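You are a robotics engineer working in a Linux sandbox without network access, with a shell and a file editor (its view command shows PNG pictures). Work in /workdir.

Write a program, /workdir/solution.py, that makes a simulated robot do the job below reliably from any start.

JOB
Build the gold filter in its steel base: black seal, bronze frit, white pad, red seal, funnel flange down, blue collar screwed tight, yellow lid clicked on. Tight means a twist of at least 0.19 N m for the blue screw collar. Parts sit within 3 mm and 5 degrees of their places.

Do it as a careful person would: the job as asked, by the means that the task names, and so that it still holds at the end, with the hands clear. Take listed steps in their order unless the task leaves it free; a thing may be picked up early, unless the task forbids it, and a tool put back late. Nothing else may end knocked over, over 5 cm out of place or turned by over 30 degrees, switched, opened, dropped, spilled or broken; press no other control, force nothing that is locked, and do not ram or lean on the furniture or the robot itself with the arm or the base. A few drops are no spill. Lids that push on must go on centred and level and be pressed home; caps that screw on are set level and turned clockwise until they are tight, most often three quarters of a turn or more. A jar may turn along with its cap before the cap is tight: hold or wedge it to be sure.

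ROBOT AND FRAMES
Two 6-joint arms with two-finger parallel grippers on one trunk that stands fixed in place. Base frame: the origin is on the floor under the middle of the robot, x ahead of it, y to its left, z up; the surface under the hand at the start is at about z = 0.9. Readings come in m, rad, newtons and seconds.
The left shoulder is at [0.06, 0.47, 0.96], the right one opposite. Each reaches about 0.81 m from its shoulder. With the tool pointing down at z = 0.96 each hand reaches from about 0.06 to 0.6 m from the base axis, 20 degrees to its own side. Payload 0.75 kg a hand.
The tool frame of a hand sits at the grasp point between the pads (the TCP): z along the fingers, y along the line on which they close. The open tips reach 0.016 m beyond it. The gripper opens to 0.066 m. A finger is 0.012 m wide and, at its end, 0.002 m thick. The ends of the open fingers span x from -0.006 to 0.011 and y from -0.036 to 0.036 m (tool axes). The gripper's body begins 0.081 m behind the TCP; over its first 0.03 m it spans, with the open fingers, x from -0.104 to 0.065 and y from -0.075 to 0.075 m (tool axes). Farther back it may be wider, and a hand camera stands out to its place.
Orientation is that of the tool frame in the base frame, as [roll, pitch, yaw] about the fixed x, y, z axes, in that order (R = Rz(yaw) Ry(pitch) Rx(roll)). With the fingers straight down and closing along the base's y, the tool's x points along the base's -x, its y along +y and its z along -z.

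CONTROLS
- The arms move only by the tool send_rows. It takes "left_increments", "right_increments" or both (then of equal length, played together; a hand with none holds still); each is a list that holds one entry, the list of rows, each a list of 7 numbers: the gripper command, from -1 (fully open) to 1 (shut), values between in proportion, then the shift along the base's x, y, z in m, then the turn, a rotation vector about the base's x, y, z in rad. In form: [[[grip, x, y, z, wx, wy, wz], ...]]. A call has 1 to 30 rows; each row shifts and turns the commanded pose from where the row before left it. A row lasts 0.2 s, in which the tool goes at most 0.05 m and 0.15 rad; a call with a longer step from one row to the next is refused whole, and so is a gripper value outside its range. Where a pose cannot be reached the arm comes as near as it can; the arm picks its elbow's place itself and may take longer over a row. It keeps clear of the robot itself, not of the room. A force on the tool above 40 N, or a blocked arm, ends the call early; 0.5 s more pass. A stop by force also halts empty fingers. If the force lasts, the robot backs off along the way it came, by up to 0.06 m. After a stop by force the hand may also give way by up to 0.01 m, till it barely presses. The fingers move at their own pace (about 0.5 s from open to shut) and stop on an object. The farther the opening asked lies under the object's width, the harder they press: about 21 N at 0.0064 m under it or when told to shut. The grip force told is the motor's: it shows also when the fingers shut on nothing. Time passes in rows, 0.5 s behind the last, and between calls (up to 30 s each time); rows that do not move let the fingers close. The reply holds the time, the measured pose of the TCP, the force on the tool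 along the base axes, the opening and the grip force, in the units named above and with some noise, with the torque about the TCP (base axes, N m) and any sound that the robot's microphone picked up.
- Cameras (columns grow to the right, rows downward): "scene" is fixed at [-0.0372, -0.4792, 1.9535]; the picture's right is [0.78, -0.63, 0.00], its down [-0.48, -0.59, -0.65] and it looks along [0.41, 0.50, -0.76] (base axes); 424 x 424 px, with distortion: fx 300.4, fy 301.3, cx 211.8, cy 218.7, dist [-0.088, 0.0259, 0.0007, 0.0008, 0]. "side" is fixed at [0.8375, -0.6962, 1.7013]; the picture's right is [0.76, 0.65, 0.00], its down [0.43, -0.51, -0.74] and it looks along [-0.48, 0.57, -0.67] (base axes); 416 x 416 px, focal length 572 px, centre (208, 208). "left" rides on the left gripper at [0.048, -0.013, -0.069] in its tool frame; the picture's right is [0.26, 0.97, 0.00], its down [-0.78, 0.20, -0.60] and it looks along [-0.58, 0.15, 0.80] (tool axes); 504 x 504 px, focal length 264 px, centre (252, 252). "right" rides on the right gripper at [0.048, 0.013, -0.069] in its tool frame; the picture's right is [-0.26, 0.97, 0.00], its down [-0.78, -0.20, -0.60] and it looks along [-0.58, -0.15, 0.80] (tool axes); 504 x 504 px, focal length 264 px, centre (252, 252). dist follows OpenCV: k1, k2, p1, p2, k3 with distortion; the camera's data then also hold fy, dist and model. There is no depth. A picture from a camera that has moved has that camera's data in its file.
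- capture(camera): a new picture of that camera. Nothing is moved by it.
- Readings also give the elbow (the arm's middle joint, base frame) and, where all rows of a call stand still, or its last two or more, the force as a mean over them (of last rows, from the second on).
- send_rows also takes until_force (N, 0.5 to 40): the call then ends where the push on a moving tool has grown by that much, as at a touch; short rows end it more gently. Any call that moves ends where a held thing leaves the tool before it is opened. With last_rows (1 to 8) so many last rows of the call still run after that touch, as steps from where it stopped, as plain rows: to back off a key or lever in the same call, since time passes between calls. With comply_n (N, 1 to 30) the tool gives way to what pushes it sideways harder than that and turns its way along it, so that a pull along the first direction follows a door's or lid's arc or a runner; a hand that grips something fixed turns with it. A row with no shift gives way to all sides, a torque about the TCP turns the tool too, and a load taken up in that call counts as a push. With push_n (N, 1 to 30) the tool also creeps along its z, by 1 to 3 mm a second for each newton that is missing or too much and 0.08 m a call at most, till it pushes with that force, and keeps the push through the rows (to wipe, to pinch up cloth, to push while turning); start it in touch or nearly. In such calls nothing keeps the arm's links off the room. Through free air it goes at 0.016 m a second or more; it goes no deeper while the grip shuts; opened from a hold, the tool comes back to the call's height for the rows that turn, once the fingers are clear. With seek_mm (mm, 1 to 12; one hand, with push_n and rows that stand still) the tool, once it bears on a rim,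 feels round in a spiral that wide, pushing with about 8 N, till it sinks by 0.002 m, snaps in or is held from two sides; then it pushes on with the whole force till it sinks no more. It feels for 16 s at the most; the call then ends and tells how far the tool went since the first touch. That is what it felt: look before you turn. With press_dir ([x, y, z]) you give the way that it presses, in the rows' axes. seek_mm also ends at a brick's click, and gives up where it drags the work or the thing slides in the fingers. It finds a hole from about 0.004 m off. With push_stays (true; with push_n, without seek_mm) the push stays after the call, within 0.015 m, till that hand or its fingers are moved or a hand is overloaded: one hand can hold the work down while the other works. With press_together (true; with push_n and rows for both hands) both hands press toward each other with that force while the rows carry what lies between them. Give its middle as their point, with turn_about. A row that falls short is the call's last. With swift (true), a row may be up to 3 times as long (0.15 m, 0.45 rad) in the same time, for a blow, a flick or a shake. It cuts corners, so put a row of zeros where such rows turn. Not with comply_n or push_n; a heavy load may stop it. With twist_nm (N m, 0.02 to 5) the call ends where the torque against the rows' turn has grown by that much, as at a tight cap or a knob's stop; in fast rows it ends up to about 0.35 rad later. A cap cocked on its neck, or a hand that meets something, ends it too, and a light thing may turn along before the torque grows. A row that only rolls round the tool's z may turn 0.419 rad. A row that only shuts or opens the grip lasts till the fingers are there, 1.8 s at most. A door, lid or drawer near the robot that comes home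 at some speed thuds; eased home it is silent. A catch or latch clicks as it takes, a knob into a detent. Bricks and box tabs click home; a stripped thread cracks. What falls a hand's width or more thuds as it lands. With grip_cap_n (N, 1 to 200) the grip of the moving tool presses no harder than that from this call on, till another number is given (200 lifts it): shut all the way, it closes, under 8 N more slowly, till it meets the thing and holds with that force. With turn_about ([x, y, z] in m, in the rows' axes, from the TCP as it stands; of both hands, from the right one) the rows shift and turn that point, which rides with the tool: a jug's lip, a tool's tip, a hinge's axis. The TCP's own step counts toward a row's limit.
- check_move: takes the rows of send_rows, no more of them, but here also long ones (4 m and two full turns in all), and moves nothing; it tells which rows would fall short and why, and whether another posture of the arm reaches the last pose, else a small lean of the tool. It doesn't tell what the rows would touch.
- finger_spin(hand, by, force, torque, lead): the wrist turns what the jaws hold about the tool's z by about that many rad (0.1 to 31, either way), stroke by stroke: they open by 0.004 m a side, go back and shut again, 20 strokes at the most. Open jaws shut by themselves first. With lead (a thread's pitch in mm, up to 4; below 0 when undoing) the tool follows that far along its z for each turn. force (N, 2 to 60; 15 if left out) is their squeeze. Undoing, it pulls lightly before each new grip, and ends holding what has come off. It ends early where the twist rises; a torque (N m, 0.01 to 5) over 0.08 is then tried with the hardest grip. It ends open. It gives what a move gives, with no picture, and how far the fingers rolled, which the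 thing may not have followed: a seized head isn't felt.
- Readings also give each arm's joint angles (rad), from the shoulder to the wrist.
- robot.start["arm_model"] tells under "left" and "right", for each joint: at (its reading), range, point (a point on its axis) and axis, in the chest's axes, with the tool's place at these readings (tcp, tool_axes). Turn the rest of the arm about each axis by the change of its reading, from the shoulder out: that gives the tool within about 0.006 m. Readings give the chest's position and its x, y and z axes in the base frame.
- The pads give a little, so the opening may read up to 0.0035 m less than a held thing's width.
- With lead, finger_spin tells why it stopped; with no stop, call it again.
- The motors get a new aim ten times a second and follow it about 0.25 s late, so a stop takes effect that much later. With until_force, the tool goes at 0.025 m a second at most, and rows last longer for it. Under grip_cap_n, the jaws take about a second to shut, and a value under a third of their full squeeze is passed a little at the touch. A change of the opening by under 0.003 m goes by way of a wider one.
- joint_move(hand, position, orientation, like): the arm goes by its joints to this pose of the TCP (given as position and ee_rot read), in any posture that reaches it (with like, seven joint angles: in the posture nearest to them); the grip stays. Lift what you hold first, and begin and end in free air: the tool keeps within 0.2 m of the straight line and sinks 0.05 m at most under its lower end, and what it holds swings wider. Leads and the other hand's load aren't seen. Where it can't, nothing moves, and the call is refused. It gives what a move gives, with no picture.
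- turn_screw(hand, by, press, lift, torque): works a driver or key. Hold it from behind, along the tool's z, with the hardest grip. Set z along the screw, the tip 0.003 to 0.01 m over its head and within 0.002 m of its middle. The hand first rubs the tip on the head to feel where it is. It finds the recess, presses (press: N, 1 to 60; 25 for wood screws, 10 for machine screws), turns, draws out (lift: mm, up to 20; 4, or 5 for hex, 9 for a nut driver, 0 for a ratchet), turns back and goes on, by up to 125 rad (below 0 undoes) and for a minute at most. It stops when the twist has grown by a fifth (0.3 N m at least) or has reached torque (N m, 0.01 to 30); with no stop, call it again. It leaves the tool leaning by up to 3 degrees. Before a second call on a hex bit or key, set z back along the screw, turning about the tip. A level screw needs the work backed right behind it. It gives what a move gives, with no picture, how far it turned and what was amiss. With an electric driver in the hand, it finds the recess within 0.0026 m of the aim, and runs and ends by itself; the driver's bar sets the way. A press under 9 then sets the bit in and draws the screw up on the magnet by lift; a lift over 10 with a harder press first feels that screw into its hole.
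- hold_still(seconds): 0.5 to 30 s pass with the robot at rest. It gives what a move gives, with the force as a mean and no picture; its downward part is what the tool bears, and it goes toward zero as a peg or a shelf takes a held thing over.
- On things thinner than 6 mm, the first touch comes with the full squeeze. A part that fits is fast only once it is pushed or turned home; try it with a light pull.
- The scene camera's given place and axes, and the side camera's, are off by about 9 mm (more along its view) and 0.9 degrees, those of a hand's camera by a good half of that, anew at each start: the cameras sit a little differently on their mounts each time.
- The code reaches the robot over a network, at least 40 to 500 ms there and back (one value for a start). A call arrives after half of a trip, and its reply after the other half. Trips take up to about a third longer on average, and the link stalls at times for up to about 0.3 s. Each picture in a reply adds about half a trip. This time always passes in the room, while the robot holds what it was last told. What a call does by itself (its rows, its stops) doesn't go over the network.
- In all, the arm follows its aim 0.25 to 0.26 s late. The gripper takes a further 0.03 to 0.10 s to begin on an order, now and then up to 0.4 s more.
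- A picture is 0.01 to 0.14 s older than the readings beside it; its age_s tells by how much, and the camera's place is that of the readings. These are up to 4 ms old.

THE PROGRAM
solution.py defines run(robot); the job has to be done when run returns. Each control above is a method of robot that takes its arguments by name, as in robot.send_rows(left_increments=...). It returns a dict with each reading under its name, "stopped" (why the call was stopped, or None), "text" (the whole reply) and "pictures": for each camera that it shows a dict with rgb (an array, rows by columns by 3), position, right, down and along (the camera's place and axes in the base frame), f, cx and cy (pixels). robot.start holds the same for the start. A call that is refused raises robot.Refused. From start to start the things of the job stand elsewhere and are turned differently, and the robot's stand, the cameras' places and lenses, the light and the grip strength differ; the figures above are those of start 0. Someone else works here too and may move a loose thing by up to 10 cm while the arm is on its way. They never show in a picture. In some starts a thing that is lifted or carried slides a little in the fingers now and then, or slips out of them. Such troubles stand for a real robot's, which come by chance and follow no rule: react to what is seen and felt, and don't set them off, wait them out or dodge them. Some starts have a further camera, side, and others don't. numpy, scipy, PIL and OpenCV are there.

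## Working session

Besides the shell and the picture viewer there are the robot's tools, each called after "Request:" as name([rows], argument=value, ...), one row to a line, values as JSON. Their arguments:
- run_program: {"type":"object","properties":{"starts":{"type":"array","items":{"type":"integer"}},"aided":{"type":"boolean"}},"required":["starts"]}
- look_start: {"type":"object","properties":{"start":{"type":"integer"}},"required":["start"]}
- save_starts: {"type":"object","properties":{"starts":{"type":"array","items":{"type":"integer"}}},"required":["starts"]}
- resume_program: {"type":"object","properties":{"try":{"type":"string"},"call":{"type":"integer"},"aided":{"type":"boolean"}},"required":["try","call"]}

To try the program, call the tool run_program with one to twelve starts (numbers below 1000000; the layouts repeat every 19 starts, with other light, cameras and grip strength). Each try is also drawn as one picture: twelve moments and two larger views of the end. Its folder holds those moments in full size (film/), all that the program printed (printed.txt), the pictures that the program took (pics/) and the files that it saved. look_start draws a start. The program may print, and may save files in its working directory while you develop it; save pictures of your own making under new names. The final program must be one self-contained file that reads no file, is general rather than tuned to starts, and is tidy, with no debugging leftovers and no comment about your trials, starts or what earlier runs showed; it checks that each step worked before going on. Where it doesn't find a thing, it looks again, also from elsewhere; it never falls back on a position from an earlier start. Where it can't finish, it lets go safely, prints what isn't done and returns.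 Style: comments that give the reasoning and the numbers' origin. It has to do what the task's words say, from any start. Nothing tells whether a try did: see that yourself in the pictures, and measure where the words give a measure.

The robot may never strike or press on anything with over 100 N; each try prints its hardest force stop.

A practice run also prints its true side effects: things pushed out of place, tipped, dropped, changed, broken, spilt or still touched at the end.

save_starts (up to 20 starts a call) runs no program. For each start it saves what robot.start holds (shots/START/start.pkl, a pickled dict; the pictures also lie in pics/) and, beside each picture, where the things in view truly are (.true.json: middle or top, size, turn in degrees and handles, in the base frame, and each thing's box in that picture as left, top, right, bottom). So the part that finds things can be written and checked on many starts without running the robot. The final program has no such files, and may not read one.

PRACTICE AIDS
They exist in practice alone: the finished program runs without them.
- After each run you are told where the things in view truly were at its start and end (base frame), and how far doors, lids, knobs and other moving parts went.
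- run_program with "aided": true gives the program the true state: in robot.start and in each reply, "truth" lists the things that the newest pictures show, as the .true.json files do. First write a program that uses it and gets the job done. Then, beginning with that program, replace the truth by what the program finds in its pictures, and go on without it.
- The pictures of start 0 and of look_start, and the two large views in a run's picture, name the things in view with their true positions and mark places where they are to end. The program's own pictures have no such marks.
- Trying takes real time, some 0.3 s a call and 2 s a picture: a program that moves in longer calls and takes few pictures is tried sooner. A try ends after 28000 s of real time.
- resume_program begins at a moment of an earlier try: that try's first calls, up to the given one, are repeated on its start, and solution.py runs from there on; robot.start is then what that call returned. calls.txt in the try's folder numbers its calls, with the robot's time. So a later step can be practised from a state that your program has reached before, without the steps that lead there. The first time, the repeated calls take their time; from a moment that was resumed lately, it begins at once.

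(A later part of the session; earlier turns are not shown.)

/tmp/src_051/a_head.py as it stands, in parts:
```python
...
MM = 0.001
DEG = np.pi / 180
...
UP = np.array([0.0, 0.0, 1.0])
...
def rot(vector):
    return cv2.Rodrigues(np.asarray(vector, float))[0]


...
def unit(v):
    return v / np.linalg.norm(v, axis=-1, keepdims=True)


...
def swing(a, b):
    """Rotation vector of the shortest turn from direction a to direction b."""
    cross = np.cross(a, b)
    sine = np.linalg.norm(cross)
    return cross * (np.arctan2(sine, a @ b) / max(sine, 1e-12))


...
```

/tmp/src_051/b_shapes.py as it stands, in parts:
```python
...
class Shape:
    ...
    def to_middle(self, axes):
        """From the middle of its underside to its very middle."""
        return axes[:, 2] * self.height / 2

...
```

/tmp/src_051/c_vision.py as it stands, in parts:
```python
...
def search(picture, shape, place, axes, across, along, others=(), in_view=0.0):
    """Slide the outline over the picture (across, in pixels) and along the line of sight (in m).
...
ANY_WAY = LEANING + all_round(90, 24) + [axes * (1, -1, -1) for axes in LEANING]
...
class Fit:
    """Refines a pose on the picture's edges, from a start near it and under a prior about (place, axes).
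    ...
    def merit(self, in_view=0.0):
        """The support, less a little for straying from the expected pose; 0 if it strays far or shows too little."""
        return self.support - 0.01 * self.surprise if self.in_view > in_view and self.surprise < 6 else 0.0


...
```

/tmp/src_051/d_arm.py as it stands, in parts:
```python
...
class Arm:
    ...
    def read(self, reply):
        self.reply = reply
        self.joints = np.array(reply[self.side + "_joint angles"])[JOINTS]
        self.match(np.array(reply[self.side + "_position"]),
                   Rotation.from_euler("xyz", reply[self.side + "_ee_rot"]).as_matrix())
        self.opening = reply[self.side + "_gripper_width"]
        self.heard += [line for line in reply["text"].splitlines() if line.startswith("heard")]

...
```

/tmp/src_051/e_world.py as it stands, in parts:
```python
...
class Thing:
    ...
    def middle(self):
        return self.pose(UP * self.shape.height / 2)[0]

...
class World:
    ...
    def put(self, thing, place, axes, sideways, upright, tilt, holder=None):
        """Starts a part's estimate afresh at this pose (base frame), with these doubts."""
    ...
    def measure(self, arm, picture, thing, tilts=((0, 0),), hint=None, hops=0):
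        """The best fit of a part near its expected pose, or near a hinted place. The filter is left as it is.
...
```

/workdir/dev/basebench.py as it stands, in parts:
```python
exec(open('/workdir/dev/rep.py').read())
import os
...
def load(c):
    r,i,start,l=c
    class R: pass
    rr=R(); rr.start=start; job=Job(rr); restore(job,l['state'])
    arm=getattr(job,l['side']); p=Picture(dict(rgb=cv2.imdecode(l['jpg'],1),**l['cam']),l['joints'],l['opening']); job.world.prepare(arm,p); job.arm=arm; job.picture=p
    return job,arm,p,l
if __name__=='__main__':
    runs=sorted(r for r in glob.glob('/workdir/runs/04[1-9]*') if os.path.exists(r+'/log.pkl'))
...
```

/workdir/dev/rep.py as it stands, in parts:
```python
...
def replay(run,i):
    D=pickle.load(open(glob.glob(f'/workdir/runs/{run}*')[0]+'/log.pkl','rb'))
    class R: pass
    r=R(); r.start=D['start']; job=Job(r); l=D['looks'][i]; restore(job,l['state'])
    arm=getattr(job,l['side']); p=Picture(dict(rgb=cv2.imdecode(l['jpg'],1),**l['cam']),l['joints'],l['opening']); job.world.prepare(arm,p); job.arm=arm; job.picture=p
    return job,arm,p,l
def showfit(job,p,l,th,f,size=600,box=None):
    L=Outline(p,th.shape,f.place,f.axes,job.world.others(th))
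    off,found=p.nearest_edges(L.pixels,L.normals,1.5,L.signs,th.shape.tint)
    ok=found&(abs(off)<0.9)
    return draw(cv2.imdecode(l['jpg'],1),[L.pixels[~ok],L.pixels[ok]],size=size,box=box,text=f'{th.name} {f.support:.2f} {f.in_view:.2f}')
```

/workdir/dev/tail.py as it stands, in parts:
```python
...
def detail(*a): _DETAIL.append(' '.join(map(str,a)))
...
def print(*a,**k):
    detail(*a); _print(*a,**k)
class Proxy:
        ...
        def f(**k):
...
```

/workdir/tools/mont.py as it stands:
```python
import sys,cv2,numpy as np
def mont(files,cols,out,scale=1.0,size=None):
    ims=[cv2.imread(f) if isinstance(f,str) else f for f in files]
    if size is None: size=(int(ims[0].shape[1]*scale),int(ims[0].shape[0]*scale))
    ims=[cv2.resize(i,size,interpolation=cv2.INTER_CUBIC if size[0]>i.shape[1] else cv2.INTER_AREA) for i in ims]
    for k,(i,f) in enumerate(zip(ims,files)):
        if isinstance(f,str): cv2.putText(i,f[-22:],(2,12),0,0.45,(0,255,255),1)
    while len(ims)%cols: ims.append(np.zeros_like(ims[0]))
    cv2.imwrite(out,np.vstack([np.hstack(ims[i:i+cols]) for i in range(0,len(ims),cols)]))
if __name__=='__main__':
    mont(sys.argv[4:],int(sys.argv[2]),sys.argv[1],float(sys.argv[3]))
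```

```bash
cd /workdir; cat src/d_arm.py; cat dev/tail.py; cat dev/up.py; cat dev/all.py; cat dev/rep.py
```

```text
# ---------------------------------------------------------------- the arms

JOINTS = [0, 1, 3, 4, 5, 6]      # the readings list seven angles; the third is a placeholder
ELBOW, ROLL = 2, 5
# Friction lets a joint rest this far (rad) behind its command; measured by reversing each joint.
PLAY = np.array([1.5, 11, 6, 1.5, 1.5, 2]) * 1e-3
SINKING = np.array([0, 1, 1, 0, 0, 0])       # the way in which the joints lag while the hand presses down
FULL_OPENING = 0.066
OPEN, SHUT = -1.0, 1.0


def pushing(force):
    return {"push_n": force, "press_dir": [0, 0, -1]}


def camera_axes(data):
    return Rotation.from_matrix(np.column_stack([data["right"], data["down"], data["along"]])).as_matrix()


class Arm:
    """One arm. Poses are true ones as far as they are known: of the readings plus their estimated errors."""

    def __init__(self, robot, side, heard):
        self.robot, self.side, self.heard = robot, side, heard
        start = robot.start
        model = start["arm_model"][side]
        chest, turned = np.array(start["chest position"]), np.array(start["chest axes"]).T
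        self.at = np.array(model["at"])[JOINTS]
        self.axis = unit(np.array(model["axis"])[JOINTS] @ turned.T)
        self.point = np.array(model["point"])[JOINTS] @ turned.T + chest
        self.tcp = turned @ model["tcp"] + chest
        self.tool = Rotation.from_matrix(turned @ np.array(model["tool_axes"]).T).as_matrix()
        self.limits = np.array(model["range"])[JOINTS]
        self.shoulder = self.point[1]
        self.wrist = (self.point[4] - self.tcp) @ self.tool
        self.span = np.linalg.norm(self.point[ELBOW] - self.shoulder) + np.linalg.norm(self.point[4] - self.point[ELBOW])
        self.offset = np.zeros(6)        # the readings' lasting error
        self.flex = np.zeros(6)          # and the part of it that changes with the posture
        self.grip = OPEN
        self.width = None                # of the part in the fingers
        self.bench = None                # the bench's colour in this hand's camera
        self.shunned = []                # poses at which something went wrong: the next try comes from another side
        self.read(start)
        self.command = self.last_seen_from = self.joints
        self.mount = self.given_mount = self.mount_in(start["pictures"][side])

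    def read(self, reply):
        self.reply = reply
        self.joints = np.array(reply[self.side + "_joint angles"])[JOINTS]
        self.match(np.array(reply[self.side + "_position"]),
                   Rotation.from_euler("xyz", reply[self.side + "_ee_rot"]).as_matrix())
        self.opening = reply[self.side + "_gripper_width"]
        self.heard += [line for line in reply["text"].splitlines() if line.startswith("heard")]

    def match(self, place, axes):
        """Brings the angles in line with a pose of the tool, which is told with more digits than they are."""
        at, turned, spins, pivots = self.forward(self.joints)
        lever = 0.1                      # a radian counts as much as this many metres
        J = np.hstack([np.cross(spins, at - pivots), lever * spins]).T
        miss = np.r_[place - at, lever * rotvec(axes @ turned.T)]
        self.joints = self.joints + np.linalg.solve(J.T @ J + 0.02 ** 2 * np.eye(6), J.T @ miss)

    def mount_in(self, data):
        """The camera's place and axes in the tool frame, going by a picture's data and the present readings."""
        place, axes = self.forward(self.joints)[:2]
        return (data["position"] - place) @ axes, axes.T @ camera_axes(data)

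    def forward(self, joints):
        """Place and axes of the tool at these angles, with each joint's axis and a point on it."""
        R, t = np.eye(3), np.zeros(3)
        axes, points = [], []
        for axis, point, turn in zip(self.axis, self.point, joints - self.at):
            axes.append(R @ axis)
            points.append(R @ point + t)
            step = rot(axis * turn)
            t = t + R @ (point - step @ point)
            R = R @ step
        return R @ self.tcp + t, R @ self.tool, np.array(axes), np.array(points)

    def true(self, joints=None):
        return self.forward((self.joints if joints is None else joints) + self.offset + self.flex)

    def pose(self, point=(0, 0, 0)):
        """Where a point of the tool frame is now, and the tool's axes."""
        place, axes = self.true()[:2]
        return place + axes @ point, axes

    def solve(self, place, axes, point=(0, 0, 0), near=None):
        """The readings at which a point of the tool frame has this pose; None if it is out of reach."""
        if np.linalg.norm(place + axes @ (self.wrist - point) - self.shoulder) > self.span - 1 * MM:
            return None
        joints = (self.joints if near is None else near).copy()
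        for _ in range(50):
            at, turned, spins, pivots = self.true(joints)
            at = at + turned @ point
            miss = np.r_[place - at, rotvec(axes @ turned.T)]
            if abs(miss).max() < 1e-5:
                inside = (joints > self.limits[:, 0] + 0.05) & (joints < self.limits[:, 1] - 0.05)
                return joints if inside.all() else None
            J = np.hstack([np.cross(spins, at - pivots), spins]).T
            step = np.linalg.solve(J.T @ J + 1e-6 * np.eye(6), J.T @ miss)
            joints += step * min(1, 0.3 / abs(step).max())
            joints[ELBOW] = max(joints[ELBOW], 0.05)
        return None

    def heading(self, place):
        return float(np.arctan2(*(place - self.shoulder)[1::-1]))

    def posture(self, place, axes):
        """Angles to start solving from: the arm turned to the place, elbow up, wrist down."""
        heading = self.heading(place)
        facing = np.arctan2(axes[1, 1], axes[0, 1]) - np.pi / 2
        return np.array([heading, 0.5, 1.0, 0, 1.2, (heading - facing + np.pi) % (2 * np.pi) - np.pi])

    def rows(self, commands):
        """The rows that lead through these commanded angles."""
        poses = [self.forward(command)[:2] for command in commands]
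        return [[self.grip, *(b[0] - a[0]), *rotvec(b[1] @ a[1].T)] for a, b in zip(poses, poses[1:])]

    def send(self, rows, **options):
        """Plays these rows. Returns whether they ran to their end; a stop that was not asked for is a setback."""
        try:
            self.read(self.robot.send_rows(**{self.side + "_increments": [np.array(rows, float).tolist()]}, **options))
        except self.robot.Refused as refusal:
            raise Setback(refusal) from None
        stopped = self.reply["stopped"]
        if stopped or "push_n" in options:
            self.command = self.joints + SINKING * PLAY
        if self.width is not None and (not self.holds(self.width) or "left the tool" in str(stopped)):
            self.width = None
            raise Setback("it slipped out of the fingers")
        if stopped and not {"twist_nm", "seek_mm"} & set(options):
            self.shun()
            raise Setback(stopped)
        return not stopped

    def shun(self):
        self.shunned.append(self.pose())

    def holds(self, width):
        # The pads give by up to 3.5 mm.
        return -5 * MM < self.opening - width < 2.5 * MM

    def follow(self, path, **options):
        """Goes through these joint readings, a row each. Returns whether it got to their end.

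        A joint that turns back stands still until its command has crossed its play, which would
        bend the path by up to 15 mm. So the play is taken up first, and wherever a joint turns back.
        """
        for first in range(0, len(path), 26):
            before = self.joints
            lag = np.clip((self.command - before) / PLAY, -1, 1)
            commands = [before + lag * PLAY]
            last = before if first == 0 else path[first - 1]
            for k, joints in enumerate(path[first:first + 26]):
                lag = np.where(abs(joints - last) > 3e-4, np.sign(joints - last), lag)
                if k == 0:
                    commands.append(before + lag * PLAY)
                commands.append(joints + lag * PLAY)
                last = joints
            self.command = commands[-1]
            if abs(last - before).max() < 0.03 and not options:
                # The controller overlooks very small steps; a brief roll of the wrist makes it solve anew.
                commands += [self.command + np.eye(6)[ROLL] * turn for turn in (0.04, -0.04, 0)]
            if not self.send(self.rows(commands), **options):
                return False
        return True

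    def line(self, place, axes, point=(0, 0, 0), pace=0.03, start=None):
        """Joint readings along the straight way to a pose, with at most the pace (m) to a row."""
        joints = self.joints if start is None else start
        here, turned = self.true(joints)[:2]
        here = here + turned @ point
        turn = rotvec(axes @ turned.T)
        count = int(max(np.linalg.norm(place - here) / pace, np.linalg.norm(turn) / min(0.11, 8 * pace))) + 1
        path = []
        for share in np.arange(1, count + 1) / count:
            joints = self.solve(here + share * (place - here), rot(share * turn) @ turned, point, joints)
            if joints is None:
                raise Setback(f"the {self.side} arm does not reach {np.round(place, 3)}")
            path.append(joints)
        return path

    def go(self, place, axes, point=(0, 0, 0), pace=0.03, **options):
        return self.follow(self.line(place, axes, point, pace), **options)

    def shift(self, by, pace=0.02, **options):
        place, axes = self.pose()
        return self.go(place + by, axes, pace=pace, **options)

    def settle(self, place, axes, point, sideways, upright):
        """Corrects by the readings till the point is within these distances of the place.

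        The big joints move in jerks of a millimetre or two at the hand, the wrist's in a third of that.
        So once the height is right, the wrist alone mends the rest, for a fraction of a degree of tilt.
        """
        for corrected in range(6):
            at, turned, spins, pivots = self.true()
            # In free air the joints' friction reads as 0.2 N m at the most. An overshoot ends with the first correction.
            if corrected and np.linalg.norm(self.reply[self.side + "_moment"]) > 0.55:
                self.shun()
                raise Setback("the hand is up against something")
            at = at + turned @ point
            miss = place - at
            if abs(miss[2]) > upright or flat(miss) > 3.5 * MM or np.linalg.norm(rotvec(axes @ turned.T)) > 2 * DEG:
                self.go(place, axes, point, pace=0.01)
            elif flat(miss) > sideways:
                J = np.cross(spins, at - pivots).T[:2]
                ease = np.array([0.02, 0, 0, 1, 1, 0])
                self.follow([self.joints + 0.8 * ease * (J.T @ np.linalg.solve(J * ease @ J.T, miss[:2]))])
            else:
                return

    def press(self, force, rows=8, **options):
        """Lets the tool sink until it presses down with this force."""
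        self.send([[self.grip, 0, 0, 0, 0, 0, 0]] * rows, **pushing(force), **options)

    def set_grip(self, grip, **options):
        self.grip, self.width = grip, None
        self.send([[grip, 0, 0, 0, 0, 0, 0]], **options)

    def capture(self, at_rest=False):
        """A picture. The joints creep on after a move, so their readings are renewed from the camera's place."""
        if at_rest:
            self.read(self.robot.hold_still(seconds=1.5))
        data = self.robot.capture(camera=self.side)["pictures"][self.side]
        if at_rest:
            self.given_mount = self.mount_in(data)
        axes = camera_axes(data) @ self.given_mount[1].T
        self.match(data["position"] - axes @ self.given_mount[0], axes)
        return Picture(data, self.joints, self.opening)


# ================================================================ development harness
import pickle as _pk, os as _os, sys as _sys, time as _time, traceback as _tb
np.set_printoptions(precision=3, suppress=True, linewidth=200)
TN={"base":"steel filter base","black seal":"black seal","bronze frit":"bronze frit","white pad":"white filter pad","red seal":"red seal","funnel":"clear filter funnel","collar":"blue screw collar","lid":"yellow funnel lid"}
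_DETAIL=[]
def detail(*a): _DETAIL.append(' '.join(map(str,a)))
_print=print
def print(*a,**k):
    detail(*a); _print(*a,**k)
class Proxy:
    def __init__(s, robot, first=0):
        s.robot, s.start, s.n, s.log, s.truth, s.clock = robot, robot.start, first, [], {}, 0; s.Refused = robot.Refused
    def __getattr__(s, name):
        def f(**k):
            r = getattr(s.robot, name)(**k); s.n += 1
            if r.get('truth'): s.truth = {t['name']: t for t in r['truth']}
            if name != 'capture':
                s.clock = r.get('clock')
                s.log.append((s.n, name, k, {a: b for a, b in r.items() if a not in ('pictures', 'truth')}))
                L = r['text'].split('\n'); i = max(j for j, l in enumerate(L) if l.startswith('chest axes'))
                side = 'left' if 'left_increments' in k else 'right'
                detail('   [%d]' % s.n, name, side[0], len(k.get(side + '_increments', [[]])[0]), {a: b for a, b in k.items() if 'incr' not in a and a not in ('press_dir', 'turn_about')} or '', 'p', r[side + '_position'], 'F', r[side + '_wrist_force'], 'Mz', r[side + '_moment'][2], 'w', r[side + '_gripper_width'], *L[i + 1:])
            return r
        return f
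def snapshot(job):
    w = job.world
    return dict(P=w.P.copy(), working=job.arm and job.arm.side,
        arms={a.side: {k: (list(v) if isinstance(v, list) else v) for k, v in vars(a).items() if k not in ('robot',)} | {'reply': None} for a in job.arms},
        things={n: {k: (v.copy() if isinstance(v, np.ndarray) else v) for k, v in vars(t).items() if k not in ('shape',)} | dict(holder=None if t.holder is None else getattr(t.holder, 'side', 'base')) for n, t in w.things.items()},
        extra={k: v for k, v in vars(job).items() if (isinstance(v, (int, float, str, bool, dict, set)) or k in ('source', 'post')) and k != 'things'})
def restore(job, s):
    job.world.P = s['P'].copy(); A = {a.side: a for a in job.arms}; A['base'] = job.base; A[None] = None
    job.arm = A[s['working']]; vars(job).update(s['extra'])
    for k, v in s['arms'].items(): vars(A[k]).update(v)
    job.left.heard = job.right.heard = job.heard
    for n, t in s['things'].items(): vars(job.things[n]).update(t, holder=A[t['holder']])
def true_place(truth, name):
    t = truth.get(TN[name])
    if not t: return None
    c = np.array(t['centre'], float)
    if name == 'base': y = np.radians(t['yaw']); c[:2] -= 0.011 * np.array([-np.sin(y), np.cos(y)])
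    return c
def harness(robot, cls, resume=None):
    px = Proxy(robot)
    if resume:
        ck = _pk.load(open('/workdir/runs/' + resume[0] + '/marks.pkl', 'rb')); start0 = ck['start']; m = ck[resume[1]]
        px.start = start0; job = cls(px); restore(job, m['state']); px.n = m['n']; job.kw = m['kw']
    else: start0 = robot.start; job = cls(px)
    marks = {'start': start0}; looks = []
    def mark(name, **kw):
        while name in marks: name += '+'
        marks[name] = dict(n=px.n, state=snapshot(job), kw=kw); detail('MARK', repr(name), 'call', px.n, 't', px.clock, kw)
    job.mark = mark
    W = job.world; prep, meas = W.prepare, W.measure
    def prepare(arm, p):
        looks.append(dict(n=px.n, side=arm.side, jpg=cv2.imencode('.png', p.raw['rgb'])[1], cam={k: p.raw[k] for k in ('f', 'cx', 'cy')}, joints=p.joints, opening=p.opening, state=snapshot(job), fits=[], truth=px.truth))
        prep(arm, p)
    def measure(arm, p, thing, *a, **k):
        f = meas(arm, p, thing, *a, **k)
        if k.get('tilts') is not None and len(k['tilts']) == 1 and 'hint' not in k: return f
        if f.in_view > 0:
            L = Outline(p, W.laden(thing), f.place, f.axes, W.others(thing))
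            looks[-1]['fits'].append(dict(name=thing.name, pixels=L.pixels, groups=L.groups, support=f.support, in_view=f.in_view, surprise=f.surprise, corr=f.correction, place=f.place, axes=f.axes, eye=p.eye, cam=p.axes))
        extra = ''
        if thing.holder is not None and job.base.known:
            o, t = job.over_base(thing); extra = 'over %s %.1f' % ((o * 1000).round(1), t / DEG)
        t = px.truth.get(TN[thing.name]); b = true_place(px.truth, 'base')
        if t and thing.holder is not None and b is not None: extra += ' TRUE %s tilt %s' % (((true_place(px.truth, thing.name) - b + UP * (0.03 - thing.shape.height / 2)) * 1000).round(0), t['tilt'])
        elif t: extra += ' TRUE %s yaw %s tilt %s' % (t['centre'], t['yaw'], t['tilt'])
        detail('  [%d] L%d %s %-11s view %.2f sup %.2f surp %.1f' % (px.n, len(looks) - 1, arm.side[0], thing.name, f.in_view, f.support, f.surprise), (f.correction[:3] * 1000).round(1), (f.correction[3:] / DEG).round(1), extra)
        return f
    W.prepare, W.measure = prepare, measure
    init = Picture.__init__
    def pinit(s, data, *a): init(s, data, *a); s.raw = data
    Picture.__init__ = pinit
    def wrap(name, before=None, after=None):
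        fn = getattr(job, name)
        def g(*a, **k):
            if before: before(*a)
            r = fn(*a, **k)
            if after: after(r, *a)
            return r
        setattr(job, name, g)
    wrap('install', lambda t: mark(t.name))
    wrap('carry', lambda t, *a: mark('carry ' + t.name), lambda r, t, *a: mark('above ' + t.name, heading=r))
    for n in ('disc', 'funnel', 'collar', 'lid'): wrap('secure_' + n, lambda t: mark('secure ' + t.name))
    wrap('recover', lambda t: mark('recover ' + t.name))
    wrap('stroke', None, lambda r, last, tw: detail('STROKE', round(job.turned / DEG), tw))
    def well(r, t):
        looks[-1]['well'] = t.name; tt = px.truth.get(TN[t.name]); b = true_place(px.truth, 'base')
        lean = r and round(angle(r.axes[:, 2], job.base.axes[:, 2]) / DEG, 1)
        (detail if r is not None and lean < 3 and not (tt and tt['tilt'] > 2) else print)('WELL', t.name, 'L%d' % (len(looks) - 1), lean, r and round(r.support, 2), tt and b is not None and ('TRUE', ((true_place(px.truth, t.name) - b + UP * (0.03 - t.shape.height / 2)) * 1000).round(0), tt['tilt']))
    wrap('lie_of', None, well)
    was = {}
    def slid(r, t):
        d = (t.place - was['p']) * 1000; a = angle(t.axes[:, 2], was['a']) / DEG
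        if (np.linalg.norm(d) > 2.5 or a > 6) and was['sd'] < 0.9: print('SLID', t.name, 'call', px.n, d.round(1), round(a))
    wrap('check_hold', lambda t: was.update(p=t.place.copy(), a=t.axes[:, 2].copy(), sd=np.sqrt(job.world.P[t.index[0], t.index[0]]) * 1000), slid)
    wrap('plan', None, lambda r, t, *a: detail('PLAN', t.name, r[0].side, 'tilt', round(r[1] / DEG), 'heading', round(r[2] / DEG)))
    wrap('let_go', lambda t, *a: detail('LET GO', t.name, (job.over_base(t)[0] * 1000).round(1), round(job.over_base(t)[1] / DEG, 1)))
    def finish():
        Picture.__init__ = init
        _pk.dump(marks, open('marks.pkl', 'wb')); _pk.dump(dict(looks=looks, calls=px.log, start=start0), open('log.pkl', 'wb'))
        open('detail.txt', 'w').write('\n'.join(_DETAIL) + '\n')
    return job, px, finish
def guarded(robot, body, resume=None):
    job, px, finish = harness(robot, Job, resume); t = _time.process_time()
    try: body(job, px)
    except Exception: print(_tb.format_exc()[-700:])
    finally: print('cpu %.0f' % (_time.process_time() - t)); finish()
def rest(job, first):
    names = list(SEATS)
    for n in names[names.index(first):]: job.install(job.things[n])
    job.finish()
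NAMES = ['lid', 'collar', 'funnel']
def run(robot):
    "staged upsets: each part is dropped from a steeply tilted hand, then righted"
    def body(job, px):
        rng = np.random.default_rng(int(robot.start['pictures']['left']['rgb'].sum()))
        job.survey()
        def tr(t):
            tt = px.truth.get(TN[t.name]); return tt and (tt['centre'], tt['tilt'])
        st, pt = job.study, job.plan_turn
        def study(t, hs):
            st(t, hs); print(' STUDY', t.name, round(angle(t.axes[:, 2], UP) / DEG), tr(t), 'call', px.n)
        def plan_turn(t, spots):
            r = pt(t, spots); d = lambda a: (round(np.arctan2(-a[0, 1], a[1, 1]) / DEG), round(angle(a[:, 2], -UP) / DEG))
            print(' TURN', len(spots), r[0].side, d(r[1]), r[2].round(2), d(r[3])); return r
        job.study, job.plan_turn = study, plan_turn
        for n in NAMES:
            t = job.things[n]; hs = (WAYS_IN[n][0], WAYS_IN[n][1] + 0.02)
            try:
                job.locate(t); job.pick(t, hs); arm = job.arm
                at = t.middle(); h = arm.heading(at); tilt = job.tilt + rng.uniform(85, 115) * DEG
                job.travel(at + UP * 0.13, tool_axes(h, 60 * DEG), 0)
                try: arm.go(at + UP * (0.13 if tilt > 100 * DEG else 0.1), tool_axes(h, min(tilt, 125 * DEG)))
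                except Setback as e: print(e)
                arm.set_grip(OPEN); t.lose(); arm.shift(UP * 0.03); arm.go(arm.pose()[0], tool_axes(h, 60 * DEG))
                px.capture(camera='scene'); print('DROP', n, at.round(2), tr(t))
            except (Setback, Trouble) as e: print('staging', n, e); continue
            for attempt in range(8):
                try:
                    if attempt: job.recover(t)
                    job.locate(t)
                    if t.holder is not None: t.lose(); raise Setback('not found')
                    job.pick(t, hs); print('OK', n, attempt, tr(t)); job.set_down(t, *job.source); job.locate(t); break
                except Setback as e: print(' ', n, e, 'call', px.n)
                except Trouble as e: print('TROUBLE', e); break
        job.finish()
    guarded(robot, body)
_run = run
def run(robot):
    def body(job, px):
        cls = globals()['Job']; globals()['Job'] = lambda r: job
        def logged(fn):
            def g(*a):
                try: return fn(*a)
                except (Trouble, Setback): raise
                except Exception: print(_tb.format_exc()[-900:]); raise
            return g
        job.install, job.survey = logged(job.install), logged(job.survey)
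        try: _run(px)
        finally: globals()['Job'] = cls
    guarded(robot, body)
exec(open('/workdir/dev/load.py').read())
exec(open('/workdir/dev/tail.py').read())
def replay(run,i):
    D=pickle.load(open(glob.glob(f'/workdir/runs/{run}*')[0]+'/log.pkl','rb'))
    class R: pass
    r=R(); r.start=D['start']; job=Job(r); l=D['looks'][i]; restore(job,l['state'])
    arm=getattr(job,l['side']); p=Picture(dict(rgb=cv2.imdecode(l['jpg'],1),**l['cam']),l['joints'],l['opening']); job.world.prepare(arm,p); job.arm=arm; job.picture=p
    return job,arm,p,l
def showfit(job,p,l,th,f,size=600,box=None):
    L=Outline(p,th.shape,f.place,f.axes,job.world.others(th))
    off,found=p.nearest_edges(L.pixels,L.normals,1.5,L.signs,th.shape.tint)
    ok=found&(abs(off)<0.9)
    return draw(cv2.imdecode(l['jpg'],1),[L.pixels[~ok],L.pixels[ok]],size=size,box=box,text=f'{th.name} {f.support:.2f} {f.in_view:.2f}')
```

```bash
cd /workdir; for d in runs/051_*; do echo == $d; cat $d/printed.txt | head -60; done; cat dev/load.py | head -60; cat tools/show.py
```

```text
== runs/051_start207
the right arm does not reach [ 0.44  -0.163  1.057]
DROP lid [ 0.44 -0.16  0.93] ([0.526, -0.091, 0.906], 0)
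 STUDY lid 0 ([0.526, -0.091, 0.906], 0) call 34
OK lid 0 ([0.524, -0.094, 0.921], 1)
DROP collar [ 0.48 -0.29  0.93] ([0.576, -0.236, 0.913], 6)
 STUDY collar 6 ([0.576, -0.236, 0.913], 6) call 76
OK collar 0 ([0.577, -0.236, 0.933], 6)
DROP funnel [ 0.36 -0.11  0.95] ([0.45, -0.049, 0.921], 93)
 STUDY funnel 91 ([0.45, -0.049, 0.921], 93) call 134
 TURN 34 right (43, 30) [ 0.4  -0.4   0.92] (67, 30)
  funnel it had to be turned over call 156
 STUDY funnel 93 ([0.402, -0.402, 0.921], 93) call 164
 TURN 34 right (61, 0) [ 0.34 -0.25  0.92] (-69, 0)
  funnel it had to be turned over call 184
 STUDY funnel 88 ([0.338, -0.256, 0.921], 93) call 192
 TURN 31 right (-74, 54) [ 0.37 -0.19  0.93] (38, 36)
  funnel it is not where it was call 197
  funnel not found call 225
 STUDY funnel 92 ([0.338, -0.256, 0.921], 93) call 246
 TURN 26 right (110, 54) [ 0.37 -0.4   0.93] (17, 36)
  funnel it had to be turned over call 269
 STUDY funnel 1 ([0.365, -0.398, 0.93], 0) call 277
OK funnel 5 ([0.363, -0.398, 0.954], 0)
cpu 262
== runs/051_start29
DROP lid [ 0.42 -0.19  0.93] ([0.36, -0.23, 0.906], 180)
 STUDY lid 180 ([0.36, -0.23, 0.906], 180) call 42
 TURN 15 right (158, 46) [ 0.43 -0.31  0.92] (58, 44)
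  lid the hand is up against something call 56
 TURN 16 right (78, 46) [ 0.43 -0.31  0.92] (58, 44)
  lid it had to be turned over call 74
 STUDY lid 179 ([0.41, -0.329, 0.906], 180) call 82
 TURN 18 right (81, 46) [ 0.43 -0.25  0.92] (81, 44)
  lid it had to be turned over call 107
 STUDY lid 90 ([0.426, -0.25, 0.924], 91) call 115
 TURN 9 right (82, 0) [ 0.4  -0.19  0.92] (-50, 0)
  lid it is not where it was call 125
 STUDY lid 92 ([0.426, -0.25, 0.924], 91) call 133
 TURN 10 right (84, 54) [ 0.37 -0.22  0.91] (10, 36)
  lid it had to be turned over call 157
 STUDY lid 5 ([0.364, -0.217, 0.906], 0) call 165
OK lid 5 ([0.364, -0.217, 0.929], 2)
DROP collar [ 0.32 -0.31  0.94] ([0.289, -0.32, 0.91], 180)
 STUDY collar 180 ([0.289, -0.32, 0.91], 180) call 216
 TURN 16 right (33, 46) [ 0.37 -0.4   0.93] (13, 44)
  collar it had to be turned over call 240
 STUDY collar 90 ([0.364, -0.405, 0.929], 90) call 248
 TURN 14 right (13, 0) [ 0.34 -0.31  0.93] (-88, 0)
  collar it is not where it was call 258
 STUDY collar 90 ([0.364, -0.405, 0.929], 90) call 266
 TURN 15 right (13, 0) [ 0.31 -0.34  0.93] (-88, 0)
  collar it is not where it was call 275
 STUDY collar 90 ([0.364, -0.405, 0.929], 90) call 283
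 TURN 16 right (13, 0) [ 0.31 -0.34  0.93] (-88, 0)
  collar it is not where it was call 292
 STUDY collar 89 ([0.364, -0.405, 0.929], 90) call 300
 TURN 16 right (13, 54) [ 0.34 -0.31  0.91] (32, 36)
  collar it had to be turned over call 334
 STUDY collar 177 ([0.408, -0.38, 0.91], 0) call 342
 TURN 14 right (29, 46) [ 0.43 -0.28  0.93] (69, 44)
  collar it is not where it was call 347
 STUDY collar 0 ([0.408, -0.38, 0.91], 0) call 355
OK collar 6 ([0.407, -0.38, 0.932], 0)
DROP funnel [ 0.29 -0.21  0.96] ([0.557, -0.155, 0.922], 95)
  funnel not found call 421
  funnel not found call 456
 STUDY funnel 153 ([0.557, -0.155, 0.922], 95) call 490
 TURN 11 right (57, 46) [ 0.34 -0.31  0.93] (37, 44)
  funnel it is not where it was call 496
  funnel not found call 524
  funnel not found call 556
  funnel not found call 589
 STUDY funnel 166 ([0.557, -0.155, 0.922], 95) call 625
 TURN 11 right (57, 46) [ 0.34 -0.31  0.92] (37, 44)
  funnel it is not where it was call 631
  funnel not found call 659
cpu 929
== runs/051_start83
the left arm does not reach [0.531 0.055 1.056]
DROP lid [0.53 0.06 0.93] ([0.508, 0.071, 0.906], 180)
 STUDY lid 180 ([0.508, 0.071, 0.906], 180) call 36
 TURN 3 right (30, 46) [ 0.37 -0.4   0.92] (10, 44)
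  lid it had to be turned over call 59
 STUDY lid 91 ([0.372, -0.395, 0.924], 91) call 67
 TURN 3 right (9, 54) [ 0.46 -0.31  0.91] (33, 36)
  lid it had to be turned over call 93
 STUDY lid 0 ([0.462, -0.31, 0.906], 0) call 101
OK lid 2 ([0.461, -0.311, 0.929], 1)
DROP collar [ 0.52 -0.25  0.93] ([0.54, -0.247, 0.91], 0)
 STUDY collar 0 ([0.54, -0.247, 0.91], 0) call 148
OK collar 0 ([0.541, -0.248, 0.932], 0)
DROP funnel [0.55 0.15 0.95] ([0.616, 0.129, 0.924], 97)
 STUDY funnel 90 ([0.616, 0.129, 0.924], 97) call 197
TROUBLE the funnel cannot be set upright
cpu 99
import sys,glob,pickle,json,time
sys.path[:0]=['/workdir/dev','/workdir/tools']
for _f in sorted(glob.glob('/workdir/src/[a-y]_*.py')): exec(compile(open(_f).read(),_f,'exec'))
from mont import mont
np.set_printoptions(precision=4,suppress=True,linewidth=200)
def rpy(a): return Rotation.from_euler('xyz',a).as_matrix()
def draw(rgb,pts,box=None,size=500,mask=None,text=''):
    pts=[p for p in pts if len(p)]
    if box is None:
        allp=np.vstack(pts); lo=allp.min(0)-10; hi=allp.max(0)+10; w=max(hi-lo); c=(lo+hi)/2
    else: c=np.array(box[:2]); w=box[2]
    k=size/w; M=np.array([[k,0,size/2-k*c[0]],[0,k,size/2-k*c[1]]])
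    im=np.ascontiguousarray(rgb[:,:,::-1]).astype(np.uint8)
    if mask is not None: im[mask==0,1]=im[mask==0,1]//2+40
    im=cv2.warpAffine(im,M,(size,size),flags=cv2.INTER_CUBIC)
    C=[(0,0,255),(0,255,0),(255,0,255),(255,255,0),(0,255,255),(255,0,0),(0,128,255),(255,255,255)]
    for j,p in enumerate(pts):
        for u in p: cv2.circle(im,tuple((np.round((u*k+M[:,2])*8)).astype(int).tolist()),8,C[j%len(C)],-1,cv2.LINE_AA,3)
    cv2.putText(im,text,(3,14),0,.45,(0,0,0),3); cv2.putText(im,text,(3,14),0,.45,(0,255,255),1)
    return im
TN={"base":"steel filter base","black seal":"black seal","bronze frit":"bronze frit","white pad":"white filter pad","red seal":"red seal","funnel":"clear filter funnel","collar":"blue screw collar","lid":"yellow funnel lid"}
def layout(s):
    T={}
    for f in glob.glob(f'/workdir/shots/{s%19}/pics/*.true.json'):
        for t in json.load(open(f))['things']: T[t['name']]=t
    o={}
    for k,n in TN.items():
        if n not in T: continue
        t=T[n]; c=np.array(t['centre']); c[2]=t['foot_top_z'][0]
        if k=='base': y=np.radians(t['yaw']); c[:2]-=0.011*np.array([-np.sin(y),np.cos(y)])
        o[k]=c
    return o
"show.py run looks... : overlays of the fits"
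exec(open('/workdir/dev/load.py').read())
import argparse
ap=argparse.ArgumentParser(); ap.add_argument('run'); ap.add_argument('looks',nargs='+'); ap.add_argument('-s',type=int,default=480); ap.add_argument('-c',type=int,default=3); ap.add_argument('-f',action='store_true'); ap.add_argument('-n',action='store_true'); ap.add_argument('-o')
a=ap.parse_args(); L=pickle.load(open(glob.glob(f'/workdir/runs/{a.run}*')[0]+'/log.pkl','rb'))['looks']; ims=[]
for w in a.looks:
    for i in (range(int(w.split(':')[0]),min(len(L),int(w.split(':')[1]))) if ':' in w else [int(w)]):
        l=L[i]; F=[f for f in l['fits'] if not a.o or a.o in f['name']]; pts=[f['pixels'] for f in F]; box=None
        if a.f or not pts: box=(252,252,504)
        elif a.n: p=np.vstack(pts); lo=p.min(0)-10; hi=p.max(0)+10; box=(*(lo+hi)/2,max(hi-lo))
        ims.append(draw(cv2.imdecode(l['jpg'],1),[] if a.n else pts,box=box,size=a.s,text=f'L{i} '+' '.join(f"{f['name'][:5]} {f['support']:.2f}" for f in F)))
mont(ims,min(a.c,len(ims)),'/workdir/view/a.png')
```

```bash
cd /workdir; cat > /tmp/t.py <<'E'
import pickle,glob
D=pickle.load(open('runs/051_start29/log.pkl','rb'))
for i in (105,106,107,108): 
    l=D['looks'][i]; print(i,l['n'],l['truth'].get('blue screw collar'))
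E
python /tmp/t.py; grep -n "STUDY" -B7 runs/051_start29/detail.txt | grep -v "send_rows" | cut -c1-170 | awk '/STUDY/{print; next} /L[0-9]+/{split($0,a," "); if(a[2]!=p) print; p=a[2]}' | head -50
```

```text
105 329 {'name': 'blue screw collar', 'centre': [0.371, -0.412, 0.963], 'size': [0.057, 0.057, 0.02], 'yaw': 99.0, 'tilt': 93, 'foot_top_z': [0.923, 1.003]}
106 338 {'name': 'blue screw collar', 'centre': [0.334, -0.313, 0.91], 'size': [0.057, 0.057, 0.02], 'yaw': 155.0, 'tilt': 0, 'foot_top_z': [0.9, 0.92]}
107 340 {'name': 'blue screw collar', 'centre': [0.372, -0.348, 0.911], 'size': [0.057, 0.057, 0.02], 'yaw': 155.0, 'tilt': 0, 'foot_top_z': [0.901, 0.921]}
108 342 {'name': 'blue screw collar', 'centre': [0.408, -0.38, 0.91], 'size': [0.057, 0.057, 0.02], 'yaw': 152.0, 'tilt': 0, 'foot_top_z': [0.9, 0.92]}
235-  [42] L12 r lid         view 1.00 sup 0.42 surp 0.6 [ 0.5 -0.1 -0.3] [6.2 0.1]  TRUE [0.36, -0.23, 0.906] yaw -42.0 tilt 180
242: STUDY lid 180 ([0.36, -0.23, 0.906], 180) call 42
471-  [82] L25 r lid         view 1.00 sup 0.49 surp 0.8 [ 0.8 -0.3 -0.8] [7.8 1.7]  TRUE [0.41, -0.329, 0.906] yaw -61.0 tilt 180
478: STUDY lid 179 ([0.41, -0.329, 0.906], 180) call 82
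689-  [115] L34 r lid         view 1.00 sup 0.28 surp 3.6 [ 12.    4.9 -15.9] [-2.7 -1.2]  TRUE [0.426, -0.25, 0.924] yaw -9.0 tilt 91
696: STUDY lid 90 ([0.426, -0.25, 0.924], 91) call 115
894-  [133] L41 r lid         view 1.00 sup 0.27 surp 0.4 [ 0.   0.5 -1.2] [0.2 3.8]  TRUE [0.426, -0.25, 0.924] yaw -9.0 tilt 91
901: STUDY lid 92 ([0.426, -0.25, 0.924], 91) call 133
1112-  [165] L50 r lid         view 1.00 sup 0.23 surp 1.4 [-0.2  3.3  7.5] [4.3 0.7]  TRUE [0.364, -0.217, 0.906] yaw -38.0 tilt 0
1119: STUDY lid 5 ([0.364, -0.217, 0.906], 0) call 165
1356-  [216] L67 r collar      view 1.00 sup 0.39 surp 0.4 [ 0.5  0.  -0.7] [2.2 3.3]  TRUE [0.289, -0.32, 0.91] yaw 95.0 tilt 180
1363: STUDY collar 180 ([0.289, -0.32, 0.91], 180) call 216
1575-  [248] L76 r collar      view 1.00 sup 0.23 surp 0.3 [-0.6 -0.1  1.3] [0.7 0.8]  TRUE [0.364, -0.405, 0.929] yaw 103.0 tilt 90
1582: STUDY collar 90 ([0.364, -0.405, 0.929], 90) call 248
1780-  [266] L83 r collar      view 1.00 sup 0.30 surp 0.5 [ 0.2 -0.5 -1.4] [3.7 1.8]  TRUE [0.364, -0.405, 0.929] yaw 103.0 tilt 90
1787: STUDY collar 90 ([0.364, -0.405, 0.929], 90) call 266
1984-  [283] L90 r collar      view 1.00 sup 0.19 surp 0.3 [ 0.9 -0.2 -0.4] [ 2.  -2.1]  TRUE [0.364, -0.405, 0.929] yaw 103.0 tilt 90
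1991: STUDY collar 90 ([0.364, -0.405, 0.929], 90) call 283
2189-  [300] L97 r collar      view 1.00 sup 0.25 surp 0.2 [ 0.4 -0.1  0.3] [ 0.6 -1.6]  TRUE [0.364, -0.405, 0.929] yaw 103.0 tilt 90
2196: STUDY collar 89 ([0.364, -0.405, 0.929], 90) call 300
2416-  [342] L108 r collar      view 1.00 sup 0.10 surp 2.6 [-7.5 12.4  1.5] [0.9 5.1]  TRUE [0.408, -0.38, 0.91] yaw 152.0 tilt 0
2423: STUDY collar 177 ([0.408, -0.38, 0.91], 0) call 342
2617-  [355] L113 r collar      view 1.00 sup 0.29 surp 0.3 [ 0.7 -0.6 -1.5] [-0.2  0.2]  TRUE [0.408, -0.38, 0.91] yaw 152.0 tilt 0
2624: STUDY collar 0 ([0.408, -0.38, 0.91], 0) call 355
3158-  [490] L160 l funnel      view 0.87 sup 0.13 surp 0.6 [-2.6 -0.5  2.3] [0.1 2.6]  TRUE [0.557, -0.155, 0.922] yaw -97.0 tilt 95
3165: STUDY funnel 153 ([0.557, -0.155, 0.922], 95) call 490
3774-  [625] L211 l funnel      view 0.95 sup 0.23 surp 5.1 [-0. 31. -3.] [0.8 1.2]  TRUE [0.557, -0.155, 0.922] yaw -97.0 tilt 95
3781: STUDY funnel 166 ([0.557, -0.155, 0.922], 95) call 625
```

```bash
cd /workdir; cat > dev/studyb.py <<'E'
exec(open('/workdir/dev/rep.py').read())
import re
from multiprocessing import Pool
def cases():
    for run in ('051_start207','051_start29','051_start83'):
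        last=None
        for line in open(f'/workdir/runs/{run}/detail.txt'):
            m=re.search(r' L(\d+) [lr] ',line)
            if m: last=int(m.group(1))
            if line.startswith(' STUDY'): yield run,last,line.split()[1],line.strip()
def one(c):
    run,i,name,line=c
    pics=[replay(run,j)[2] for j in (i-2,i-1)]
    job,arm,p,l=replay(run,i); t=job.things[name]; middle=t.middle(); R=[]
    for axes in ANY_WAY:
        job.world.put(t, middle - t.shape.to_middle(axes), axes, 5*MM,5*MM,10*DEG); f=job.measure(t)
        if f.merit()<0.35: continue
        o=[]
        for q in pics:
            s,pl=search(q,t.shape,f.place,f.axes,10,0.015)
            g=Fit(q,t.shape,pl,f.axes,np.diag(np.repeat([3*MM,2*DEG],[3,2])**2),np.zeros(5),(),0)
            o.append((s,g.support,g.count))
        R.append((f.axes[:,2],f.support,f.merit(),f.count,o,unit(p.eye-f.place)@f.axes[:,2]))
    return c,R
if __name__=='__main__':
    with Pool(2) as P: out=P.map(one,list(cases()))
    pickle.dump(out,open('/tmp/studyb.pkl','wb'))
E
time python dev/studyb.py; cat > /tmp/t.py <<'E'
import pickle,numpy as np
np.set_printoptions(precision=2,suppress=True,linewidth=200)
for c,R in pickle.load(open('/tmp/studyb.pkl','rb')):
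    print(c[0][4:],c[1],c[3])
    R=sorted(R,key=lambda r:-(r[2]+np.mean([o[1] for o in r[4]]))); shown=[]
    for r in R:
        if any(r[0]@s>0.95 for s in shown): continue
        shown.append(r[0]); print('    ',r[0],'sup %.2f n %d'%(r[1],r[3]),' | '.join('%.2f %.2f %d'%o for o in r[4]),'face %.2f'%r[5])
        if len(shown)==2: break
E
python /tmp/t.py
```

```text
start207 11 STUDY lid 0 ([0.526, -0.091, 0.906], 0) call 34
     [-0.01  0.    1.  ] sup 0.98 n 91 1.00 0.91 45 | 1.00 0.96 90 face 0.84
     [-0.37 -0.2   0.91] sup 0.72 n 69 0.98 0.57 42 | 1.00 0.54 68 face 0.99
start207 24 STUDY collar 6 ([0.576, -0.236, 0.913], 6) call 76
     [-0.1   0.    0.99] sup 0.94 n 155 0.90 0.93 76 | 0.91 0.94 155 face 0.89
     [ 0.11 -0.01 -0.99] sup 0.41 n 199 0.91 0.64 104 | 0.53 0.42 203 face -0.85
start207 41 STUDY funnel 91 ([0.45, -0.049, 0.921], 93) call 134
     [ 0.74  0.67 -0.03] sup 0.42 n 284 0.55 0.59 157 | 0.31 0.45 280 face 0.21
     [-0.85 -0.52 -0.05] sup 0.41 n 274 0.53 0.56 140 | 0.29 0.44 273 face 0.33
start207 50 STUDY funnel 93 ([0.402, -0.402, 0.921], 93) call 164
     [ 0.49  0.87 -0.04] sup 0.70 n 279 0.65 0.80 148 | 0.37 0.66 284 face -0.11
     [-0.48 -0.88  0.01] sup 0.44 n 265 0.36 0.62 152 | 0.49 0.48 274 face 0.45
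start207 59 STUDY funnel 88 ([0.338, -0.256, 0.921], 93) call 192
start207 82 STUDY funnel 92 ([0.338, -0.256, 0.921], 93) call 246
     [ 0.34 -0.94 -0.03] sup 0.67 n 275 0.65 0.66 163 | 0.45 0.69 275 face 0.24
     [-0.28  0.96  0.01] sup 0.40 n 280 0.50 0.49 138 | 0.34 0.38 281 face 0.13
start207 92 STUDY funnel 1 ([0.365, -0.398, 0.93], 0) call 277
     [-0.01  0.01  1.  ] sup 0.91 n 236 0.86 0.89 148 | 0.83 0.88 238 face 0.92
     [ 0.01  0.02 -1.  ] sup 0.45 n 274 0.61 0.55 183 | 0.36 0.40 273 face -0.82
start29 12 STUDY lid 180 ([0.36, -0.23, 0.906], 180) call 42
     [-0.08  0.02  1.  ] sup 1.00 n 68 1.00 0.90 62 | 1.00 1.00 68 face 0.99
     [-0.4  -0.06  0.91] sup 1.00 n 70 1.00 0.81 62 | 1.00 1.00 70 face 0.99
start29 25 STUDY lid 179 ([0.41, -0.329, 0.906], 180) call 82
     [-0.42 -0.06  0.9 ] sup 1.00 n 71 1.00 0.95 55 | 1.00 1.00 70 face 0.98
     [-0.09  0.01  1.  ] sup 1.00 n 68 1.00 0.97 59 | 1.00 0.97 69 face 0.99
start29 34 STUDY lid 90 ([0.426, -0.25, 0.924], 91) call 115
     [0.14 0.99 0.01] sup 0.65 n 164 0.98 1.00 66 | 0.89 0.64 164 face -0.05
     [-0.1  -0.99 -0.01] sup 0.48 n 98 0.82 0.98 120 | 0.92 0.80 98 face 0.13
start29 41 STUDY lid 92 ([0.426, -0.25, 0.924], 91) call 133
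     [-0.09 -1.   -0.03] sup 0.46 n 98 0.85 0.97 114 | 0.96 0.68 98 face 0.09
     [0.23 0.97 0.  ] sup 0.42 n 164 0.77 0.84 115 | 0.56 0.43 174 face -0.08
start29 50 STUDY lid 5 ([0.364, -0.217, 0.906], 0) call 165
     [-0.39 -0.18  0.9 ] sup 1.00 n 71 1.00 0.95 58 | 1.00 0.99 71 face 0.99
     [-0.09 -0.02  1.  ] sup 0.96 n 69 1.00 0.93 60 | 1.00 0.94 66 face 0.99
start29 67 STUDY collar 180 ([0.289, -0.32, 0.91], 180) call 216
     [-0.   -0.01 -1.  ] sup 0.87 n 211 0.98 0.90 178 | 0.94 0.87 211 face -0.96
     [-0.03  0.19  0.98] sup 0.48 n 153 1.00 0.79 96 | 0.75 0.46 152 face 0.95
start29 76 STUDY collar 90 ([0.364, -0.405, 0.929], 90) call 248
     [0.97 0.22 0.  ] sup 0.66 n 163 0.83 0.75 134 | 0.78 0.64 162 face -0.18
     [-0.98 -0.22  0.01] sup 0.65 n 136 0.84 0.70 99 | 0.73 0.68 136 face 0.32
start29 83 STUDY collar 90 ([0.364, -0.405, 0.929], 90) call 266
     [0.97 0.22 0.  ] sup 0.69 n 163 0.84 0.76 131 | 0.82 0.68 163 face -0.16
     [-0.97 -0.22  0.01] sup 0.66 n 136 0.83 0.71 99 | 0.74 0.67 136 face 0.31
start29 90 STUDY collar 90 ([0.364, -0.405, 0.929], 90) call 283
     [-0.98 -0.22  0.01] sup 0.67 n 136 0.80 0.72 100 | 0.74 0.66 136 face 0.31
     [0.97 0.22 0.  ] sup 0.64 n 163 0.83 0.74 132 | 0.82 0.62 163 face -0.17
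start29 97 STUDY collar 89 ([0.364, -0.405, 0.929], 90) call 300
     [-0.98 -0.22  0.01] sup 0.68 n 136 0.82 0.72 101 | 0.77 0.68 136 face 0.31
     [ 0.98  0.22 -0.  ] sup 0.59 n 163 0.83 0.75 135 | 0.80 0.64 163 face -0.17
start29 108 STUDY collar 177 ([0.408, -0.38, 0.91], 0) call 342
start29 113 STUDY collar 0 ([0.408, -0.38, 0.91], 0) call 355
     [-0.  0.  1.] sup 0.87 n 151 1.00 0.98 102 | 1.00 0.87 152 face 0.98
     [-0.34  0.02  0.94] sup 0.72 n 148 0.85 0.60 99 | 1.00 0.72 150 face 1.00
start29 160 STUDY funnel 153 ([0.557, -0.155, 0.922], 95) call 490
start29 211 STUDY funnel 166 ([0.557, -0.155, 0.922], 95) call 625
     [0.64 0.02 0.77] sup 0.38 n 263 0.46 0.46 83 | 0.35 0.38 262 face 0.46
start83 11 STUDY lid 180 ([0.508, 0.071, 0.906], 180) call 36
     [ 0.01 -0.   -1.  ] sup 0.91 n 193 1.00 0.92 98 | 0.98 0.92 194 face -0.70
     [-0.01  0.    1.  ] sup 0.85 n 93 1.00 0.88 52 | 0.94 0.89 92 face 0.75
start83 20 STUDY lid 91 ([0.372, -0.395, 0.924], 91) call 67
     [-0.98 -0.17 -0.02] sup 0.97 n 95 0.86 0.94 64 | 1.00 0.97 95 face 0.46
     [0.98 0.18 0.01] sup 0.58 n 191 0.83 0.76 116 | 0.80 0.62 189 face -0.38
start83 29 STUDY lid 0 ([0.462, -0.31, 0.906], 0) call 101
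     [ 0. -0.  1.] sup 0.95 n 88 1.00 0.96 56 | 1.00 0.98 88 face 0.89
     [-0.68 -0.13  0.72] sup 0.76 n 62 1.00 0.74 50 | 0.98 0.69 75 face 0.97
start83 43 STUDY collar 0 ([0.54, -0.247, 0.91], 0) call 148
     [0.01 0.   1.  ] sup 0.98 n 155 0.99 1.00 80 | 0.99 0.97 156 face 0.89
     [-0.   -0.01 -1.  ] sup 0.44 n 199 0.95 0.63 109 | 0.54 0.45 199 face -0.86
start83 57 STUDY funnel 90 ([0.616, 0.129, 0.924], 97) call 197
     [ 0.97 -0.25  0.01] sup 0.40 n 239 0.32 0.50 121 | 0.26 0.40 269 face -0.41
     [-0.96  0.28  0.01] sup 0.38 n 183 0.39 0.49 98 | 0.14 0.34 224 face 0.74
real	0m42.292s
user	1m18.115s
sys	0m1.234s
```

```bash
cd /workdir; cat > /tmp/t.py <<'E'
exec(open('/workdir/dev/rep.py').read())
ims=[]
for run,i,name,d in (('051_start29',41,'lid',(-0.09,-1,0)),('051_start29',97,'collar',(-0.98,-0.22,0)),('051_start207',41,'funnel',(0.74,0.67,0)),('051_start207',50,'funnel',(0.49,0.87,0)),('051_start207',59,'funnel',(0.34,-0.94,0)),('051_start83',57,'funnel',(0.97,-0.25,0))):
    job,arm,p,l=replay(run,i); t=job.things[name]; middle=t.middle(); axes=rot(swing(UP,unit(np.array(d))))
    job.world.put(t, middle - t.shape.to_middle(axes), axes, 5*MM,5*MM,10*DEG); f=job.measure(t,hops=20)
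    ims.append(showfit(job,p,l,t,f,size=450))
mont(ims,3,'/workdir/view/a.png')
E
python /tmp/t.py
```

```text
(no output)
```

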